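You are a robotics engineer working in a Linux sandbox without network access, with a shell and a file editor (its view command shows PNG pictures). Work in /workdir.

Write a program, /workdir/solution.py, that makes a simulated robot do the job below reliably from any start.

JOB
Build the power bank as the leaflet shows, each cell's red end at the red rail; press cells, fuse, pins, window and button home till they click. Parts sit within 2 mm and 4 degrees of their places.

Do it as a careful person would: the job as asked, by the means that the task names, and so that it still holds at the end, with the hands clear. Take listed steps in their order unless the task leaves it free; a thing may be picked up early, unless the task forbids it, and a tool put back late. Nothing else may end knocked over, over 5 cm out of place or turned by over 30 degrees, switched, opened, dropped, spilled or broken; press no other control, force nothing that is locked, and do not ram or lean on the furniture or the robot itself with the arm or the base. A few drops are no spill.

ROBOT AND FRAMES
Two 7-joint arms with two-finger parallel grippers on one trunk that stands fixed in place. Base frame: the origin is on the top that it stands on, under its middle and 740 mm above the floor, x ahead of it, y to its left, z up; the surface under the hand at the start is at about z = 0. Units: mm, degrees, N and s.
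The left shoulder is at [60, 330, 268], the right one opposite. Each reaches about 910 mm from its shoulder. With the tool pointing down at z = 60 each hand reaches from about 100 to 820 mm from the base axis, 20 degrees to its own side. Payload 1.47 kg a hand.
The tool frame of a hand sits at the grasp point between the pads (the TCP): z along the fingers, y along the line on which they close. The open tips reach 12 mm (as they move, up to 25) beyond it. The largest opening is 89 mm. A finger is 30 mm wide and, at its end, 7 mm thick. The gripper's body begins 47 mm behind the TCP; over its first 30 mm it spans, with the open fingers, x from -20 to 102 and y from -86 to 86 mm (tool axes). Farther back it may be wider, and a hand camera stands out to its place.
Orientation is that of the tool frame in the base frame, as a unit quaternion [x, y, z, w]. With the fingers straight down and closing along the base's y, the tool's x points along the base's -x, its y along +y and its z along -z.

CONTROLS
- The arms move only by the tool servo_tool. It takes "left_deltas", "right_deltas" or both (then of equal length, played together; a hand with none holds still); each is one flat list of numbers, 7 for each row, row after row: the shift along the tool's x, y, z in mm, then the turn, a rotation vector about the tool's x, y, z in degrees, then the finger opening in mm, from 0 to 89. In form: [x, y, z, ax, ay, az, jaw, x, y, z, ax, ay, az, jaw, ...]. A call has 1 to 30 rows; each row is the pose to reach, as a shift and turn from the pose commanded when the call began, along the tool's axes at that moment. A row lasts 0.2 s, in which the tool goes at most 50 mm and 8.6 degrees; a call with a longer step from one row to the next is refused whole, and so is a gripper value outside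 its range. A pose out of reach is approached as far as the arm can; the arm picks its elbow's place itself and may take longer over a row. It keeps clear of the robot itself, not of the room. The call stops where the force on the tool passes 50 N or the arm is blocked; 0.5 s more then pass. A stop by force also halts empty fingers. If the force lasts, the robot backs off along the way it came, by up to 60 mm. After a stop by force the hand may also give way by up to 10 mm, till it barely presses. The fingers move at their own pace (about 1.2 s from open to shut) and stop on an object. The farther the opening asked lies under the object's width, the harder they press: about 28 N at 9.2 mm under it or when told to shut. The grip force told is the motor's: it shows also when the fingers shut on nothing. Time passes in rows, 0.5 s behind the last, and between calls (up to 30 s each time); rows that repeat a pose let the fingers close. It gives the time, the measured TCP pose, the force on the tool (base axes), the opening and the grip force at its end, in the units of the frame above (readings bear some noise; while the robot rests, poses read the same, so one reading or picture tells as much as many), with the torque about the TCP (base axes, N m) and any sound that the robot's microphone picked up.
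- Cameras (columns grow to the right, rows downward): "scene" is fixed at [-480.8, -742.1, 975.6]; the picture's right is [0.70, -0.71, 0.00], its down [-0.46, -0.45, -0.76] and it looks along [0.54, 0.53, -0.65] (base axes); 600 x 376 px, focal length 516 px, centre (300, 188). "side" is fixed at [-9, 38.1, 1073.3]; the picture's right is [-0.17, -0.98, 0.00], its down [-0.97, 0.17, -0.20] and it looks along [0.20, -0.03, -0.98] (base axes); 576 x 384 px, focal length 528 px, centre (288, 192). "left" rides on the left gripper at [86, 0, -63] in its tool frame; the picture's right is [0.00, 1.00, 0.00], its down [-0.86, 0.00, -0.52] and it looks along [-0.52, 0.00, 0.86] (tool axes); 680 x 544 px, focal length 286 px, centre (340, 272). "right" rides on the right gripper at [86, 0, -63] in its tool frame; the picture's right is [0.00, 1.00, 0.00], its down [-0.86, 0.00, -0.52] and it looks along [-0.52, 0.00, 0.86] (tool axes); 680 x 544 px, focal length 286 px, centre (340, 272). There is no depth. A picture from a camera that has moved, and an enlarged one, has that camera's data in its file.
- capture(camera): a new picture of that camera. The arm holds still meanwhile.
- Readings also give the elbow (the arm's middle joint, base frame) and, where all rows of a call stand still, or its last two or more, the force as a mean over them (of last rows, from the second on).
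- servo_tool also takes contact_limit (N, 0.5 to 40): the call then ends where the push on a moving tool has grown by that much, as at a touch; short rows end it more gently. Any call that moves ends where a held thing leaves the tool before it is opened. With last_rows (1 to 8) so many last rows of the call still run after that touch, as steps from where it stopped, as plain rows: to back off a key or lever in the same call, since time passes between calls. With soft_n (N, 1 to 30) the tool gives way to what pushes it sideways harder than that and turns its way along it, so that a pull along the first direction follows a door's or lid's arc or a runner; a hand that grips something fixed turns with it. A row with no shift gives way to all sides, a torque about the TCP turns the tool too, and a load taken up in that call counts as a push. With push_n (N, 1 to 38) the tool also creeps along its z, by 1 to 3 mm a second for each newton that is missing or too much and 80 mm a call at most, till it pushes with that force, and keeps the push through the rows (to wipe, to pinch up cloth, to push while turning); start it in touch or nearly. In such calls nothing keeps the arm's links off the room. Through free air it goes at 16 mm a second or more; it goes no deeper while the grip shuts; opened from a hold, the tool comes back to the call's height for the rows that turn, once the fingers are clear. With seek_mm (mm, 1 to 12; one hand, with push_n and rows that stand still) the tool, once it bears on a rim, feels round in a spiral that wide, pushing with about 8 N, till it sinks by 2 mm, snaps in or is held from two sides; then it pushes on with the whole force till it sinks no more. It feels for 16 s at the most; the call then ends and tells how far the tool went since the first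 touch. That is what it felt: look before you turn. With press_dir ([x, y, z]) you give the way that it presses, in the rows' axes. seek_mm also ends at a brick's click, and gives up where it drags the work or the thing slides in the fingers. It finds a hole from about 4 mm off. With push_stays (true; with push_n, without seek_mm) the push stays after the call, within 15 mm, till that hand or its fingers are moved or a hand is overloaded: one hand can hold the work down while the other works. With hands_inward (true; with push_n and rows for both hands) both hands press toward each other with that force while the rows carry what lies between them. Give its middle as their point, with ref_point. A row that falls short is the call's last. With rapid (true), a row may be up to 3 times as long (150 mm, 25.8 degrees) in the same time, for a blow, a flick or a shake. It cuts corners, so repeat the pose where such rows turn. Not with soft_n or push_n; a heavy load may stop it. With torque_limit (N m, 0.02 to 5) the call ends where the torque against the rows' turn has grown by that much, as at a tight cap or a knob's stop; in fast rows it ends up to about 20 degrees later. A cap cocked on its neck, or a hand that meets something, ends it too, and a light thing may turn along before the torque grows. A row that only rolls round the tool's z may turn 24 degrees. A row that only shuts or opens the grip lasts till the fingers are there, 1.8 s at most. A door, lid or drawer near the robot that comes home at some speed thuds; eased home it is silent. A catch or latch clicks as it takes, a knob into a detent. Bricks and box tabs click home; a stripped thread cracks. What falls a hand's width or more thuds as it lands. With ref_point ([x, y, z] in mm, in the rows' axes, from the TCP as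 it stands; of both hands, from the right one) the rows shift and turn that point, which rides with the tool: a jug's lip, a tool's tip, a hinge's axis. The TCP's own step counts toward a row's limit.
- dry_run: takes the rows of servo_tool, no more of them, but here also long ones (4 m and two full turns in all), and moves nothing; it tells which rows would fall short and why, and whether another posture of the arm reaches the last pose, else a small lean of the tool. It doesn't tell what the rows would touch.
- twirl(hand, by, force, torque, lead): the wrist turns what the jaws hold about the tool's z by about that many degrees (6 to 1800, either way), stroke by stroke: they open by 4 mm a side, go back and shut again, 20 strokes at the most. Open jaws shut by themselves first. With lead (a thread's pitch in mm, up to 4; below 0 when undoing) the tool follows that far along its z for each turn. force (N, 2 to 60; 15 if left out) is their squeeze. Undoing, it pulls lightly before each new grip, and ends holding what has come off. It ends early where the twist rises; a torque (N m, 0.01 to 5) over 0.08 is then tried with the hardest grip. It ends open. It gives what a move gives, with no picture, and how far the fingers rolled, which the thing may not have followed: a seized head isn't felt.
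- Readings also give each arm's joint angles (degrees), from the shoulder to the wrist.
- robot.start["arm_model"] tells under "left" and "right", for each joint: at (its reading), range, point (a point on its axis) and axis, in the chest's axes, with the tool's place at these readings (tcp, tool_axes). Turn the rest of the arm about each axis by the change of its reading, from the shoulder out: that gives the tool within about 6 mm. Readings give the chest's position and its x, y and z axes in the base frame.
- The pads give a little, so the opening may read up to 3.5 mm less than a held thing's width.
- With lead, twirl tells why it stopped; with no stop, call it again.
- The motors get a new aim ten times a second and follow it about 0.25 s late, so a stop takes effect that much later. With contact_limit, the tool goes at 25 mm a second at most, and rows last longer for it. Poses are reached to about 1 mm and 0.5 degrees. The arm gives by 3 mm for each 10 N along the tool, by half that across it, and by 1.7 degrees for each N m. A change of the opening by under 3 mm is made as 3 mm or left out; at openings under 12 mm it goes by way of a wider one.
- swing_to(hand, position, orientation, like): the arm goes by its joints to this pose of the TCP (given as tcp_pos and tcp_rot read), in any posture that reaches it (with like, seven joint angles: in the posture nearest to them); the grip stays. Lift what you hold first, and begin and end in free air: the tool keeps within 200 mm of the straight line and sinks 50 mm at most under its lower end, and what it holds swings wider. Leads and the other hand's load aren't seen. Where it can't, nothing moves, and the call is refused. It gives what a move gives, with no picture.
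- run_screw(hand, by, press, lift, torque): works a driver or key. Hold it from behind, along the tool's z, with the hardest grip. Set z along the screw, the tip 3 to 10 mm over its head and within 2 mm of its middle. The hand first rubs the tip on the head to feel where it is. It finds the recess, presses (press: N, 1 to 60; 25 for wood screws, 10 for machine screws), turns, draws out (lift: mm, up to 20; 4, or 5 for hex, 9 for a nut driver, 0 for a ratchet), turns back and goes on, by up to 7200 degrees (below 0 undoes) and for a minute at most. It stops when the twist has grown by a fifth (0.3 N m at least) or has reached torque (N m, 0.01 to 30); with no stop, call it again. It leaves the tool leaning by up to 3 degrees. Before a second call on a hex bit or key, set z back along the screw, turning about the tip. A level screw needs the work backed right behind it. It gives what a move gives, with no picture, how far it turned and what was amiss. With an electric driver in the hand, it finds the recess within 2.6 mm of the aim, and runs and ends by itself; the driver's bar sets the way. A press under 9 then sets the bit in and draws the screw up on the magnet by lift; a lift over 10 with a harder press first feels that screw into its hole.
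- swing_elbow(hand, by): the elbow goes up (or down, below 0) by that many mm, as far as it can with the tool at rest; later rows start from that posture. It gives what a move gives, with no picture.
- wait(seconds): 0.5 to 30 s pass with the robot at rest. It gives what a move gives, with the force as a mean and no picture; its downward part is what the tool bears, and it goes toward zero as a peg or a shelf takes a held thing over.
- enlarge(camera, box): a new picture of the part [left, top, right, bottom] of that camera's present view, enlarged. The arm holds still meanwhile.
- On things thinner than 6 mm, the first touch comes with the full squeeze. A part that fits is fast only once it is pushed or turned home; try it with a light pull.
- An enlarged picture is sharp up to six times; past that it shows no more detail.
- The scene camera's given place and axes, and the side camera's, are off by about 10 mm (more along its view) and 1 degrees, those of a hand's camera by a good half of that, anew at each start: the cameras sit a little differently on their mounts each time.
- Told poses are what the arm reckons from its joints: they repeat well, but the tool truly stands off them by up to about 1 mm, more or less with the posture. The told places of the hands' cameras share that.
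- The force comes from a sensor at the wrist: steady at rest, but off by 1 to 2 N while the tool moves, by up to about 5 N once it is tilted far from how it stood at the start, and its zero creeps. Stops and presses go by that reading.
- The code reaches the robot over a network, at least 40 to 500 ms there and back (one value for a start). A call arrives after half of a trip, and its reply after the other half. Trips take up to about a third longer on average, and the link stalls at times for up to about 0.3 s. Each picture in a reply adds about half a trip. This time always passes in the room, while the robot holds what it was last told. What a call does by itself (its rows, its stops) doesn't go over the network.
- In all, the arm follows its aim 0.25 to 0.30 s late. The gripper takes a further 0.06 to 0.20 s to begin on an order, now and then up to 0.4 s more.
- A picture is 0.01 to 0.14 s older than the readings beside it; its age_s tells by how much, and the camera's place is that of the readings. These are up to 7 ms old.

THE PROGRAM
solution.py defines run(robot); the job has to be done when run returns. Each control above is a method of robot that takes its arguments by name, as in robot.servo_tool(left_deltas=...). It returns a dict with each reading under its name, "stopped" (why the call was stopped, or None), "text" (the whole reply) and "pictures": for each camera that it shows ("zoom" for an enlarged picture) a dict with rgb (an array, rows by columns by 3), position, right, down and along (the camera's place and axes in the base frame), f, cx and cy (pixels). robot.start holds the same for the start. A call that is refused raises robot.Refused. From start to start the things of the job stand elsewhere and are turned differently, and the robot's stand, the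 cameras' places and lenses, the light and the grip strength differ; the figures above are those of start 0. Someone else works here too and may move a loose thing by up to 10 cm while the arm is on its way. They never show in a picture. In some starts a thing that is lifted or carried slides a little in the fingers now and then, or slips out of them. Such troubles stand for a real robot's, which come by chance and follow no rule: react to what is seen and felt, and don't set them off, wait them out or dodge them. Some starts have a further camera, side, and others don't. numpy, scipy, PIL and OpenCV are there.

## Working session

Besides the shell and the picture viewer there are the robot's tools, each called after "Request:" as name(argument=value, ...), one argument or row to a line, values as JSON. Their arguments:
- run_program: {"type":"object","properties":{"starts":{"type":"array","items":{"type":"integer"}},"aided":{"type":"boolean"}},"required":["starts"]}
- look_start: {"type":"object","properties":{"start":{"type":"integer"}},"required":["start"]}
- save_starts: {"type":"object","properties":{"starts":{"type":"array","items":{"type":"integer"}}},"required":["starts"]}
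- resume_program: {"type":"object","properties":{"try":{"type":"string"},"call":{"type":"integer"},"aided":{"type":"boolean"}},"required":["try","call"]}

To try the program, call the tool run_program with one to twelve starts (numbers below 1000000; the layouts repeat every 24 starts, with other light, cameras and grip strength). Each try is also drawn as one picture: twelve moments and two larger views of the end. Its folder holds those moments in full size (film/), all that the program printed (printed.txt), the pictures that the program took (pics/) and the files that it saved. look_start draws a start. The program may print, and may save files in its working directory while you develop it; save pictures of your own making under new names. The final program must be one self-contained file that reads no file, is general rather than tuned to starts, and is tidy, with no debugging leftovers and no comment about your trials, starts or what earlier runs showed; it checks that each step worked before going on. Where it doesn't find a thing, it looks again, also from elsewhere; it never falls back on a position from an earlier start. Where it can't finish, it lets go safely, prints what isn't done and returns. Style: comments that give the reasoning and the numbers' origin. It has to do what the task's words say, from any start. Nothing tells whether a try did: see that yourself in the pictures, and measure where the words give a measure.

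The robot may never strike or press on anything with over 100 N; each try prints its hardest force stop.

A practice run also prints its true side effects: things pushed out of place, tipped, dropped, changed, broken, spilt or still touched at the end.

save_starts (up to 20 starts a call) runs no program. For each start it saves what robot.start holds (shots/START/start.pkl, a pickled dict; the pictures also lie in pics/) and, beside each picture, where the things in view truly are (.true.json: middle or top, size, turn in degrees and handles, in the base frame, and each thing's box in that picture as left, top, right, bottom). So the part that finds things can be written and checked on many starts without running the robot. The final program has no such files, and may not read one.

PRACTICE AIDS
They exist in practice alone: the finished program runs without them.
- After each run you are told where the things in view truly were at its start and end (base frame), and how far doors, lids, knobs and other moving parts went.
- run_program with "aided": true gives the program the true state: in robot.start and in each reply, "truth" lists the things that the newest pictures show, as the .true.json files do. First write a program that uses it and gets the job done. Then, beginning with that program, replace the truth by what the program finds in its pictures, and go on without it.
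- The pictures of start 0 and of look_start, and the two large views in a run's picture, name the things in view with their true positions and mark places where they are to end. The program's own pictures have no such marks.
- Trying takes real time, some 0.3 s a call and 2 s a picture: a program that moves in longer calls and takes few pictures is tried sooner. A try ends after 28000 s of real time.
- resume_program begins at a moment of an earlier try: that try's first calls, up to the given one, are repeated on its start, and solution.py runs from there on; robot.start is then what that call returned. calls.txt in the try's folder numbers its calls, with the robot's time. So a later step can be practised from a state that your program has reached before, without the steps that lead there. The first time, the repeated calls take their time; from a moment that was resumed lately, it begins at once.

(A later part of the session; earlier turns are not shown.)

```bash
cd /workdir; awk '/==== 11 /,0' runs/043_start66/log.txt | cut -c1-260 | head -60; ls runs/043_start66 | grep -E "p12[0-9]_.*png"; cat dev/mo.py
```

```text
==== 11 lid call 659 clock 1098 real 706 cpu 159 rss 265
   dry left ok
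case  0.75 [-1.17  0.95 -0.83 -0.29] p122
home board 0.74 [ 0.08 -0.24 -0.57  0.29  0.49  0.13] p122
home torch 0.52 [ 0.13 -0.13 -0.31 -2.03  0.4   0.26] p122
home torch 0.4 [-0.09  0.13 -0.12 -2.15  0.1  -0.03] p124
FAILED the torch has left its place 670
settle torch 2 [np.float64(0.6), np.float64(0.54), np.float64(0.52), np.float64(0.53), np.float64(0.4)]
fallen torch [ 315.89 -109.21   10.42] [(0.83, [315.0, -109.0, 11.0], np.True_), (0.67, [313.0, -134.0, 15.0], np.True_), (0.65, [313.0, -108.0, 13.0], np.True_), (0.62, [316.0, -114.0, 21.0], np.True_)] p129
inspect torch 0.83 [ 315.89 -109.21   10.42] [ 315.41 -109.13   10.91] up [ 0.12 -0.99  0.06]
plan [] picks 0 {'left': 18, 'right': 18}
FAILED no hand can get at the torch 703
   dry left ok
   dry left ok
settle torch 2 [np.float64(0.87), np.float64(0.62), np.float64(0.9), np.float64(0.88), np.float64(0.9)]
inspect torch 0.9 [ 315.41 -109.13   10.91] [ 316.54 -107.44    8.49] up [ 0. -1.  0.]
plan [] picks 0 {'left': 18, 'right': 18}
FAILED no hand can get at the torch 740
settle torch 2 [np.float64(0.87), np.float64(0.53), np.float64(0.65), np.float64(0.63), np.float64(0.65)]
inspect torch 0.87 [ 316.54 -107.44    8.49] [ 315.51 -108.24   11.15] up [-0.01 -1.    0.  ]
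plan [] picks 0 {'left': 18, 'right': 18}
FAILED no hand can get at the torch 778
settle torch 2 [np.float64(0.78), np.float64(0.6), np.float64(0.79), np.float64(0.78), np.float64(0.79)]
inspect torch 0.79 [ 315.51 -108.24   11.15] [ 316.3  -110.46    8.13] up [ 0. -1. -0.]
plan [] picks 0 {'left': 18, 'right': 18}
FAILED no hand can get at the torch 807
SWING REFUSED left [125.6, 60.8, -112.3, 137.8, 43.8, 103.3, 107.8] [127.7, 66.5, -120.3, 143.2, 44.9, 107.7, 159.9] [44.9, -34.5, -70.2, 119.9, -24.5, 79.9, -123.3] 89.0 89.0
SWING REFUSED left [125.8, 66.6, -117.5, 141.2, 45.3, 107.6, 141.0] [127.7, 66.5, -120.3, 143.2, 44.9, 107.7, 159.9] [44.9, -34.5, -70.2, 119.9, -24.5, 79.9, -123.3] 89.0 89.0
SWING REFUSED left [125.8, 66.6, -117.5, 141.2, 45.3, 107.6, 141.0] [127.1, 66.6, -119.4, 142.6, 45.0, 107.7, 153.6] [44.9, -34.5, -70.2, 119.9, -24.5, 79.9, -123.3] 89.0 89.0
SWING REFUSED left [125.8, 66.6, -117.5, 141.2, 45.3, 107.6, 141.0] [126.7, 66.6, -118.8, 142.1, 45.1, 107.6, 149.7] [44.9, -34.5, -70.2, 119.9, -24.5, 79.9, -123.3] 89.0 89.0
SWING REFUSED left [125.8, 66.6, -117.5, 141.2, 45.3, 107.6, 141.0] [126.4, 66.6, -118.3, 141.8, 45.2, 107.6, 146.5] [44.9, -34.5, -70.2, 119.9, -24.5, 79.9, -123.3] 89.0 89.0
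SWING REFUSED left [125.8, 66.6, -117.5, 141.2, 45.3, 107.6, 141.0] [126.1, 66.6, -118.0, 141.5, 45.2, 107.6, 144.2] [44.9, -34.5, -70.2, 119.9, -24.5, 79.9, -123.3] 89.0 89.0
   dry left ok
settle torch 2 [np.float64(0.89), np.float64(0.63), np.float64(0.97), np.float64(0.97), np.float64(0.97)]
inspect torch 0.97 [ 316.3  -110.46    8.13] [ 316.76 -109.35    8.66] up [-0. -1.  0.]
plan [] picks 0 {'left': 18, 'right': 18}
FAILED no hand can get at the torch 847
settle torch 2 [np.float64(0.92), np.float64(0.64), np.float64(0.95), np.float64(0.95), np.float64(0.95)]
inspect torch 0.95 [ 316.76 -109.35    8.66] [ 315.08 -108.49    8.3 ] up [ 0. -1.  0.]
plan [] picks 0 {'left': 18, 'right': 18}
FAILED no hand can get at the torch 883
settle torch 2 [np.float64(0.9), np.float64(0.62), np.float64(0.81), np.float64(0.81), np.float64(0.81)]
inspect torch 0.9 [ 315.08 -108.49    8.3 ] [ 316.31 -108.24   10.06] up [-0.01 -1.   -0.02]
plan [] picks 0 {'left': 18, 'right': 18}
FAILED no hand can get at the torch 917
   dry right ok
   dry right ok
settle torch 2 [np.float64(0.92), np.float64(0.57), np.float64(0.93), np.float64(0.93), np.float64(0.93)]
inspect torch 0.93 [ 316.31 -108.24   10.06] [ 316.23 -107.5     8.58] up [-0. -1.  0.]
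plan [] picks 0 {'left': 18, 'right': 18}
FAILED no hand can get at the torch 957
SWING REFUSED left [124.6, 39.0, -96.1, 118.1, 52.9, 64.0, -64.6] [124.2, 68.6, -120.2, 130.2, 31.0, 64.2, -49.7] [43.8, -33.0, -69.8, 120.0, -23.1, 79.1, -39.6] 89.0 89.0
   dry left ok
settle torch 2 [np.float64(0.87), np.float64(0.37), np.float64(0.79), np.float64(0.79), np.float64(0.79)]
inspect torch 0.87 [ 316.23 -107.5     8.58] [ 316.19 -108.49    9.78] up [-0.02 -1.    0.03]
plan [] picks 0 {'left': 18, 'right': 18}
FAILED no hand can get at the torch 990
settle torch 2 [np.float64(0.88), np.float64(0.45), np.float64(0.7), np.float64(0.7), np.float64(0.7)]
inspect torch 0.88 [ 316.19 -108.49    9.78] [ 316.17 -108.5    10.88] up [-0.02 -1.    0.02]
plan [] picks 0 {'left': 18, 'right': 18}
p120_r_ver_pad.png
p121_l_audit.png
p122_l_audit.png
p123_l_audit.png
p124_l_audit.png
p125_r_sur.png
p126_l_sur.png
p127_l_sur.png
p128_l_sur.png
p129_l_look_torch.png
# mo.py run pattern [cols] : montage of kept pictures
import sys,glob,cv2,numpy as np
fs=[f for p in sys.argv[2].split(',') for f in sorted(glob.glob(f'/workdir/runs/{sys.argv[1]}/p*{p}*.png'))]
cols=int(sys.argv[3]) if len(sys.argv)>3 else 4
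w=1360//cols; h=w*4//5; W=np.zeros((-(-len(fs)//cols)*h,cols*w,3),np.uint8)
for k,f in enumerate(fs):
    im=cv2.resize(cv2.imread(f),(w,h),interpolation=cv2.INTER_AREA); cv2.putText(im,f.split('/')[-1][1:-4],(3,12),0,.45,(0,255,255),1); W[k//cols*h:k//cols*h+h,k%cols*w:k%cols*w+w]=im
cv2.imwrite('/tmp/a.png',W)
```

```bash
cd /workdir; cat dev/find.py
```

```text
#IMPORTS
from eye import *
#END

UP, DOWN = (0, 0, 1), (0, 0, -1)
FLANKS = [(1, 0, 0), (-1, 0, 0), (0, 1, 0), (0, -1, 0)]


def resting(up):
    """The orientation of a thing that turns this side of it up."""
    return frame(EX if abs(unit(up)[0]) < 0.9 else EY, up)[:3, :3].T


class Thing:
    """A thing on the table or in a hand. It is found by cues: a colour, the least and most length and the least
    width of its patch, and that patch's middle on the thing. ups: the sides that it may turn up. period: the turn about
    its z axis after which it looks the same; 0 if it is round. levels: how high its lowest point may lie."""

    def __init__(self, name, solids, cues, ups=(UP,), period=360, levels=(0, 4)):
        self.name, self.solids, self.cues, self.ups, self.period, self.levels = name, solids, cues, ups, period, levels
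        self.points = np.vstack([s.points for s in solids])
        self.middle = (self.points.min(axis=0) + self.points.max(axis=0)) / 2
        self.radius = np.linalg.norm(self.points - self.middle, axis=1).max()
        self.skin = np.vstack([np.linspace(*ends, int(np.linalg.norm(ends[1] - ends[0]) / 3) + 2) for s in solids for ends in s.ends])
        self.big = self.radius > 100
        self.hand = self.local = None
        self.last = None                                            # where it was when it was lost
        self.tries = self.misses = 0                                # how often it was its turn, and how often a grasp failed
        self.clicked = False

    @property
    def T(self):
        return self.local if self.hand is None else self.hand.T @ self.local

    @property
    def place(self):
        return apply(self.T, self.middle)

    def put(self, T, hand=None):
        """Note its pose, and the hand that holds it."""
        self.hand, self.local = hand, T if hand is None else inv(hand.T) @ T

    def lose(self):
        self.last = self.place + (self.hand.overrun if self.hand else 0)
        self.hand = self.local = None

    def leeway(self, height=0.7):
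        return stiffness((10, 10, height), (0.1, 0.1, 10) if self.big else (4, 4, 10) if self.radius > 25 else 12)

    def levelled(self, T, level):
        """The pose nearest to T in which it rests squarely on a level face at that height."""
        up, k = T[2, :3], np.abs(T[2, :3]).argmax()
        side = np.eye(3)[k] * np.sign(up[k]) if self.period or k == 2 else unit(up * (1, 1, 0))
        flat = pose(T[:3, :3] @ Rotation.align_vectors([up], [side])[0].as_matrix(), apply(T, self.middle)) @ shift(*-self.middle)
        return shift(z=level - apply(flat, self.points)[:, 2].min()) @ flat

    def judge(self, T, pics, prior, known, reaches=(3, 2, 1.2, 0.8, 0.5)):
        """The pose near T that close pictures show, as (merit, pose). The merit counts sharp edges and right colours alike."""
        T, share = fit(self.solids, T, pics, prior, reaches, known)
        return (share + agreement(pics, self.solids, T, blur=0.6, screens=known)[0]) / 2, T

    def locate(self, pics, spot, point, known, radius, angle=None):
        """Its best pose with that spot of it within radius of the point, as (agreement, pose). angle: that of its sides."""
        found = []
        for up in self.ups:
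            period = (self.period or 1) if up in (UP, DOWN) else 360
            yaws = np.arange(0, period, min(20, 280 / self.radius))
            if angle is not None:
                yaws = [angle + a + d for a in range(0, period, 90) for d in (-2, 0, 2)]
            poses = [pose(turn(EZ, yaw) @ resting(up), point) @ shift(*-np.asarray(spot, float)) for yaw in yaws]
            poses = [shift(z=-apply(T, self.points)[:, 2].min()) @ T for T in poses]
            found += match(self.solids, poses, pics, lattice(radius, max(1.5, radius / 6), self.levels), max(1.6, radius / 8))[:1]
        best = max(score for score, _ in found)
        poses = [fit(self.solids, T, pics, self.leeway(), screens=known)[0] for score, T in found if score > max(0.15, 0.7 * best)]
        return max([(agreement(pics, self.solids, T, blur=0.6, screens=known)[0], T) for T in poses] or [(0, None)], key=lambda f: f[0])

    def perches(self, pics, place, reach, known, step):
        """The spots within reach of this place at which the middle of its body may lie after a fall: a little above the
        table or what stands on it, and where every picture shows one of its colours."""
        sky, ground = np.r_[place[:2], 5000], place * (1, 1, 0) + lattice(reach, step)
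        below = 5000 * (1 - np.minimum(depth_to(known, sky, ground - sky), 1))
        side, body = int(np.sqrt(len(below))), np.sort(self.solids[0].high - self.solids[0].low) / 2
        beside = cv2.dilate(below.reshape(side, side), np.ones((2 * int(0.7 * self.radius / step) + 1,) * 2)).ravel()
        spots = ground[:, None] + (below[:, None] + np.arange(body[0] - step * (0.5 + 3 * self.big), 30, step))[..., None] * EZ
        fits = spots[..., 2] < np.minimum(beside, below + 15)[:, None] + min(body[2], body[0] + 8) + step
        tints = {s.colour for s in self.solids if s.colour in COLOURS} | ({'white'} if self.name == 'torch' else set())
        for pic in pics:
            fits &= np.max([sample(pic.like(tint), pic.project(spots)) for tint in tints], axis=0) > 0.3
        return spots[fits][np.argsort(np.linalg.norm((spots[fits] - place)[:, :2], axis=1))[:6000]]

    def tumbled(self, pics, place, reach, known, random):
        """Rough poses at which these close pictures may show it if it lies on any side, askew, or on top of other things."""
        step, body = np.clip(self.radius / 9, 2, 4), self.solids[0].middle
        spots = self.perches(pics, place, reach, known, step)
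        if not len(spots):
            return []
        middle, found = np.median(spots, axis=0), []
        ups = self.ups if self.radius > 50 else {*self.ups, UP, DOWN, *FLANKS}         # long flat things land as they were held
        turns = [Rotation.from_rotvec(askew * random.normal(0, min(0.3, 7 / self.radius), 3)).as_matrix() @ turn(EZ, yaw) @ resting(up)
                 for up in ups for yaw in np.arange(0, 360, min(20, 400 / self.radius)) for askew in (0, 1)]
        poses = [pose(R, middle) @ shift(*-body) for R in turns if np.ptp(self.points @ R[2]) < 50]        # long things don't stand
        scores = np.array([agreement(pics, self.solids, T, spots - middle, 0.8 * step).astype(np.float32) for T in poses])
        for _ in range(6):                                          # look-alikes may lie near, so several places get their turn
            near = np.linalg.norm(spots - spots[scores.max(axis=0).argmax()], axis=1) < 4 * step
            for k in np.argsort(-scores[:, near].max(axis=1))[:4]:
                T = shift(*spots[near][scores[k, near].argmax()] - middle) @ poses[k]
                for size in (step, step, step / 2, step / 2):
                    pivot, angle = shift(*apply(T, body)), min(5, 90 / self.radius) * size
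                    nearby = [pivot @ spin(axis, a) @ inv(pivot) @ T for axis in np.eye(3) for a in (-angle, angle)]
                    T = match(self.solids, [T, *nearby], pics, size * lattice(1, 0.5, (-1, 0, 1)), 0.8 * size)[0][1]
                found.append(T)
            scores[:, near] = 0
        return found

    def candidates(self, pics, known):
        """Poses at which the pictures may show this thing, as (agreement, pose)."""
        found = []
        for colour, shortest, longest, thin, spot in self.cues:
            alike = [(solids, T) for solids, T in known if solids not in (LID_TRAY, PARTS_TRAY) and any(s.colour == colour for s in solids)]
            height, tried = np.mean(self.levels) + (spot[2] if self.big else 7), []
            for middle, length, angle in patches(pics, colour, height, alike, thin):
                if shortest < length < longest and all(np.linalg.norm(middle - p) > 6 for p in tried):
                    tried.append(middle)
                    long = self.radius > 50
                    found.append(self.locate(best_views(pics, middle), spot, middle, known, 15 if long else 7.5, angle if long else None))
        return found


def best_views(pics, point, n=3):
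    """The pictures that show this point, the steepest first."""
    showing = [pic for pic in pics if pic.inside(pic.project(point)) and np.isinf(depth_to(pic.screens, pic.eye, np.array([point - pic.eye]))[0])]
    return sorted(showing or pics, key=lambda pic: -unit(pic.eye - point)[2])[:n]


def all_things():
    """The things, in the order in which they are looked for: what is found explains its patches away."""
    rolling = [UP, (0, 1, 0.35), (0, 1, 0), (0, 1, -0.35), DOWN]
    return ([Thing('case', CASE, [('red', 70, 160, 1, (-16.5, 35.4, 18)), ('grey', 170, 250, 21, (0, 0, 12))], levels=(0,)),
             Thing('parts tray', PARTS_TRAY, [('blue', 200, 300, 3, (0, 0, 4))], levels=(0,)),
             Thing('lid tray', LID_TRAY, [('blue', 200, 300, 3, (0, 0, 4))], levels=(0,)),
             Thing('lid', LID, [('grey', 150, 240, 21, (0, 0, 18))])]
            + [Thing('pad', PAD, [('white', 100, 160, 7, (0, 0, 5))], period=180, levels=(0, 4, 11)) for _ in range(2)]
            + [Thing('cell', CELL, [('red', 10, 45, 3, (0, 0, 27))], [(0, 1, -0.17), (0, 1, 0), (0, 1, 0.17)], 0, (0, 5)) for _ in range(6)]
            + [Thing('pin', PIN, [('orange', 8, 45, 5, (0, 0, 6))], rolling, 0) for _ in range(4)]
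            + [Thing('button', BUTTON, [('red', 8, 30, 5, (0, 0, 4))], rolling, 0),
               Thing('torch', TORCH, [('yellow', 8, 30, 1, (0, 6.5, 14))]),
               Thing('fuse', FUSE, [('yellow', 8, 35, 3, (0, 0, 6))], [UP, (0, 1, 0), DOWN, (1, 0, 0)], 180, (0, 4, 5.6)),
               Thing('board', BOARD, [('black', 8, 50, 5, (0, 0, 13)), ('pcb', 15, 50, 1, (0, 3, 8))]),
               Thing('window', WINDOW, [('black', 10, 35, 7, (0, 0, 6)), ('glass', 10, 35, 7, (0, 0, 6))], period=90, levels=(0, 4, 6))])


GOOD = 0.6                                                          # the merit of a part that is plainly at the pose tried
SURE = 0.4                                                          # things agree by 0.5 to 0.9, look-alikes by less
SPOTS = (('right', (260, -300)), ('left', (240, -20)), ('left', (260, 170)), ('left', (250, 340)))     # these cover the table


class Bench:
    """The robot, and what it knows of the things on the table."""

    def __init__(self, robot):
        self.rig = Rig(robot, Hand)
        self.things = all_things()
        self.case, *self.trays, self.lid = self.things[:4]
        self.leaflet, self.leaflet_score = shift(420, -90), 0.0
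        self.doubts = []                                            # (name, place) where a closer look has not borne a find out
        self.random = np.random.default_rng(2)

    def known(self, *but):
        return [(thing.solids, thing.T) for thing in self.things if thing.local is not None and thing not in but]

    def over_case(self, points, margin=0.0):
        """Whether any of these points is over the case."""
        return self.case.local is not None and (np.abs(apply(inv(self.case.T), points)[..., :2]) < np.add((104, 41), margin)).all(axis=-1).any()

    def covered(self):
        """Whether the lid, though not fitted, has fallen on the case or may have."""
        lid = self.lid
        if lid.local is None:
            return lid.last is not None and self.over_case(lid.last, 60)
        return lid in self.things and self.over_case(apply(lid.T, lid.skin), -3)

    def level_at(self, point):
        """The height of the table or the tray's floor under this point."""
        floors = [(tray.solids[0], apply(inv(tray.T), point)) for tray in self.trays if tray.local is not None]
        return max([floor.high[2] for floor, at in floors if (np.abs(at[:2]) < floor.high[:2]).all()], default=0)

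    def overlook(self, hand, spot, stray=0.0):
        """A panorama of the table round this spot, from a viewpoint that strays by about so many mm."""
        point = np.array([*(spot + self.random.normal(0, stray, 2)), 0])
        yaws = self.random.permutation(12)[:4 if stray else 12] * 30
        hand.go_to_any([hand.facing(point, 270, yaw, tilt, 0.1) for yaw in yaws for tilt in (15, 25)])
        return hand.panorama()

    def calibrate(self):
        """Find each camera's place on its hand, by its own fingers and by the case seen from all round."""
        hands = self.rig.right, self.rig.left
        for hand in hands:
            hand.find_fingers()
        for stray in (0, 30, 60, 60):
            self.search([self.overlook(hands[0], (220, -80), stray)], [self.case])
            if self.case.T is not None:
                break
        else:
            raise Failed('the case is nowhere to be seen')
        for hand in hands:
            pics = []
            for yaw in range(0, 360, 90):
                with contextlib.suppress(NoWay):
                    hand.go_to_any([hand.facing(self.case.T[:3, 3], 190, yaw + d, tilt) for d in (-30, 0, 30) for tilt in (-10, 0, 10)])
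                    pics.append(hand.picture(apply(self.case.T, self.case.points * 1.1)))
            self.case.put(hand.calibrate(self.case.T, pics))

    def possible(self, thing, T):
        """Whether a thing can be there: not inside another or the table, nor in the leaflet, which shows pictures of them all."""
        place = apply(T, thing.middle)
        x, y, _ = apply(inv(self.leaflet), place)
        if x > 0 and abs(y) < 210 + 0.3 * x or place[2] < -2:
            return False
        if thing.big:
            return thing not in self.trays or all(t.local is None or np.linalg.norm(place - t.place) > 60 for t in self.trays)
        return gaps(apply(T, [[thing.solids[0].middle]]), self.known(thing, *self.trays) + ARM_FEET, 5).min() > 0.8

    def doubted(self, thing, T):
        """How often a thing of this kind was sought in vain at that pose."""
        return sum(name == thing.name and np.linalg.norm(apply(T, thing.middle) - place) < 12 for name, place in self.doubts)

    def find_leaflet(self, pics):
        """Place the leaflet by its white lower edge. It stands across the back of the table, turned by up to 6 degrees."""
        poses = [shift(420, -90) @ spin(EZ, a) for a in np.arange(-7, 7.1, 0.5)]
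        shifts = np.array([(x, y, 0) for x in np.arange(-30, 31, 1.5) for y in range(-135, 136, 3)])
        score, T = match(LEAFLET_FOOT, poses, pics, shifts, 1.5)[0]
        print('leaflet', round(score, 2), T[:2, 3])  #DEV
        if score > self.leaflet_score:
            self.leaflet, self.leaflet_score = T, score

    def search(self, pics, things, wanted=None):
        """Look in the pictures for those of these things that are lost; harder for those of the wanted name."""
        for name in dict.fromkeys(thing.name for thing in things if thing.local is None):
            lost = [thing for thing in things if thing.name == name and thing.local is None]
            found = [(score, T) for score, T in lost[0].candidates(pics, self.known()) if T is not None]
            for score, T in sorted(((score - 0.12 * self.doubted(lost[0], T), T) for score, T in found), key=lambda f: -f[0]):
                if lost and score > SURE * (0.7 if lost[0] in self.trays or name == wanted else 1) and self.possible(lost[0], T):
                    print('found', name, round(score, 2), apply(T, lost[0].middle))  #DEV
                    lost.pop().put(T)
                    continue
                print('  not', name, round(score, 2), T is not None and T[:3, 3]) if score > 0.3 else 0  #DEV

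    def survey(self, stray=0.0, wanted=None):
        """Look over the whole table: forget what is no longer at its place, and find what is lost."""
        TAG[0] = 'sur'  #DEV
        pics = []
        for name, spot in SPOTS:
            for hand in sorted(self.rig.arms, key=lambda hand: hand.name != name):
                with contextlib.suppress(NoWay):
                    pics.append(self.overlook(hand, spot, stray))
                    break
        if self.leaflet_score < SURE:
            self.find_leaflet(pics)
        for thing in self.things:
            if thing.local is not None and not (thing is self.case and self.covered()):
                views = best_views(pics, thing.place)
                T = fit(thing.solids, thing.T, views, thing.leeway(), screens=self.known(thing))[0]
                if agreement(views, thing.solids, T, blur=0.6, screens=self.known(thing))[0] < 0.75 * SURE:
                    print('gone', thing.name, thing.place)  #DEV
                    thing.lose()
        self.search(pics, self.things, wanted)

    def close_ups(self, place, reach):
        """Two close pictures of what lies within reach of this place, from sides at least 30 degrees apart."""
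        hands, pics = sorted(self.rig.arms, key=lambda hand: hand.chain.side * (-170 - place[1])), []
        for hand, ranges in [(hand, ranges) for hand in hands for ranges in ((130, 160), (200, 250))]:
            views = [hand.facing(place, far + reach, yaw, tilt, 0.1) for yaw in range(0, 360, 30)
                     for far, tilt in ((ranges[0], 0), (ranges[0], 25), (ranges[1], 45), (ranges[1], -15))]
            with contextlib.suppress(NoWay):
                while len(pics) < 2:
                    hand.go_to_any([T for T in views if all(unit((T @ hand.mount)[:3, 3] - place) @ unit(pic.eye - place) < 0.86 for pic in pics)])
                    pics.append(hand.picture(around(place[None], reach)))
        if not pics:
            raise NoWay('no camera gets there')
        return pics

    def loosely(self, part, T, pics):
        """The part's pose near T in these close pictures, free in height and tilt, as (merit, pose). It loses merit where
        it would sink into something or hang in the air."""
        known = self.known(part)
        merit, T = part.judge(T, pics, part.leeway(2), known)
        skin = apply(T, part.skin)
        off = abs(min(skin[:, 2].min(), gaps(skin[None], known, 6).min()))
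        return merit - 0.1 * (len(pics) < 2) - np.clip(0.04 * (off - 1), 0, 0.12), T

    def fallen(self, part, pics, place, reach):
        """The best pose, as (merit, pose), of a part that may lie anyhow within reach of this place."""
        dump(self, part, pics, place, reach)  #DEV
        found = [self.loosely(part, T, pics) for T in part.tumbled(pics, place, reach, self.known(part), self.random)]
        print('fallen', part.name, place, [(round(float(m), 2), apply(T, part.middle).round().tolist(), self.possible(part, T)) for m, T in sorted(found, key=lambda f: -f[0])[:4]], pics[0].name[:4])  #DEV
        return max([f for f in found if self.possible(part, f[1])] + [(0, None)], key=lambda f: f[0])

    def settle(self, part, starts, pics):
        """The part's best pose in these close pictures, from these rough ones, as (merit, pose). Pictures tell the height
        and the tilt far less well than the rest, so a pose in which it rests flat on a known level has a head start."""
        known, found = self.known(part), [self.loosely(part, T, pics) for T in starts]
        free = max(found, key=lambda f: f[0])[1]
        on_tray = self.level_at(apply(free, part.middle)) > 0
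        for level in [level for level in part.levels if (level > 0) == on_tray]:
            poses = [part.levelled(T, level) for T in (free, starts[0])]
            for T in (*poses, match(part.solids, poses, pics, lattice(5, 1), 1.2, known)[0][1]):
                merit, T = part.judge(T, pics, stiffness((5, 5, 0.15), (0.05, 0.05, 5)), known)
                found.append((merit + 0.05, T))
        print('settle', part.name, len(pics), [round(f[0], 2) for f in found])  #DEV
        return max(found, key=lambda f: f[0])

    def refit(self, part, pics, place, reach):
        """Set right the other things that these close pictures of a place show."""
        for thing in self.things:
            if thing is self.case and self.covered():
                continue
            if thing is not part and thing.local is not None and np.linalg.norm(thing.place - place) < reach + thing.radius:
                T, share = fit(thing.solids, thing.T, pics, stiffness((2, 2, 0.5), (0.05, 0.05, 0.5) if thing.big else 5), screens=self.known(thing))
                if share > 0.3:
                    thing.put(T)

    def inspect(self, part):
        """Look at a part closely, and set it and its neighbours right."""
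        TAG[0] = 'look_' + part.name  #DEV
        place, reach = part.place, max(part.radius + 10, 42)
        pics = self.close_ups(place, reach)
        anew = None if part.radius > 50 else part.locate(pics, part.middle, place, self.known(part), 9)[1]
        merit, T = self.settle(part, [T for T in (part.T, anew) if T is not None], pics)
        if merit < GOOD + 0.1 and part is not self.case:
            merit, T = max((merit, T), self.fallen(part, pics, place, 25), key=lambda f: f[0])
        print('inspect', part.name, round(merit, 2), place, apply(T, part.middle), 'up', T[2, :3])  #DEV
        if merit < (SURE if self.doubted(part, part.T) else GOOD):
            self.doubts.append((part.name, place))
            part.lose()
            raise Failed(f'the {part.name} is not where it was')
        part.put(T)
        self.refit(part, pics, place, reach)

    def hunt(self, part, place, reach=70):
        """Look closely for a lost part round this place; whether it is there."""
        TAG[0] = 'hunt_' + part.name  #DEV
        place = np.r_[place[:2], 15]
        pics = self.close_ups(place, reach + 0.7 * part.radius)
        self.refit(part, pics, place, reach)
        merit, T = self.fallen(part, pics, place, reach)
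        if T is not None and merit - 0.12 * self.doubted(part, T) > SURE + 0.1:
            part.put(T)
        return part.local is not None
```

```bash
cd /workdir; python3 dev/mo.py 043_start66 121,122,123,124 2
```

```text
(no output)
```

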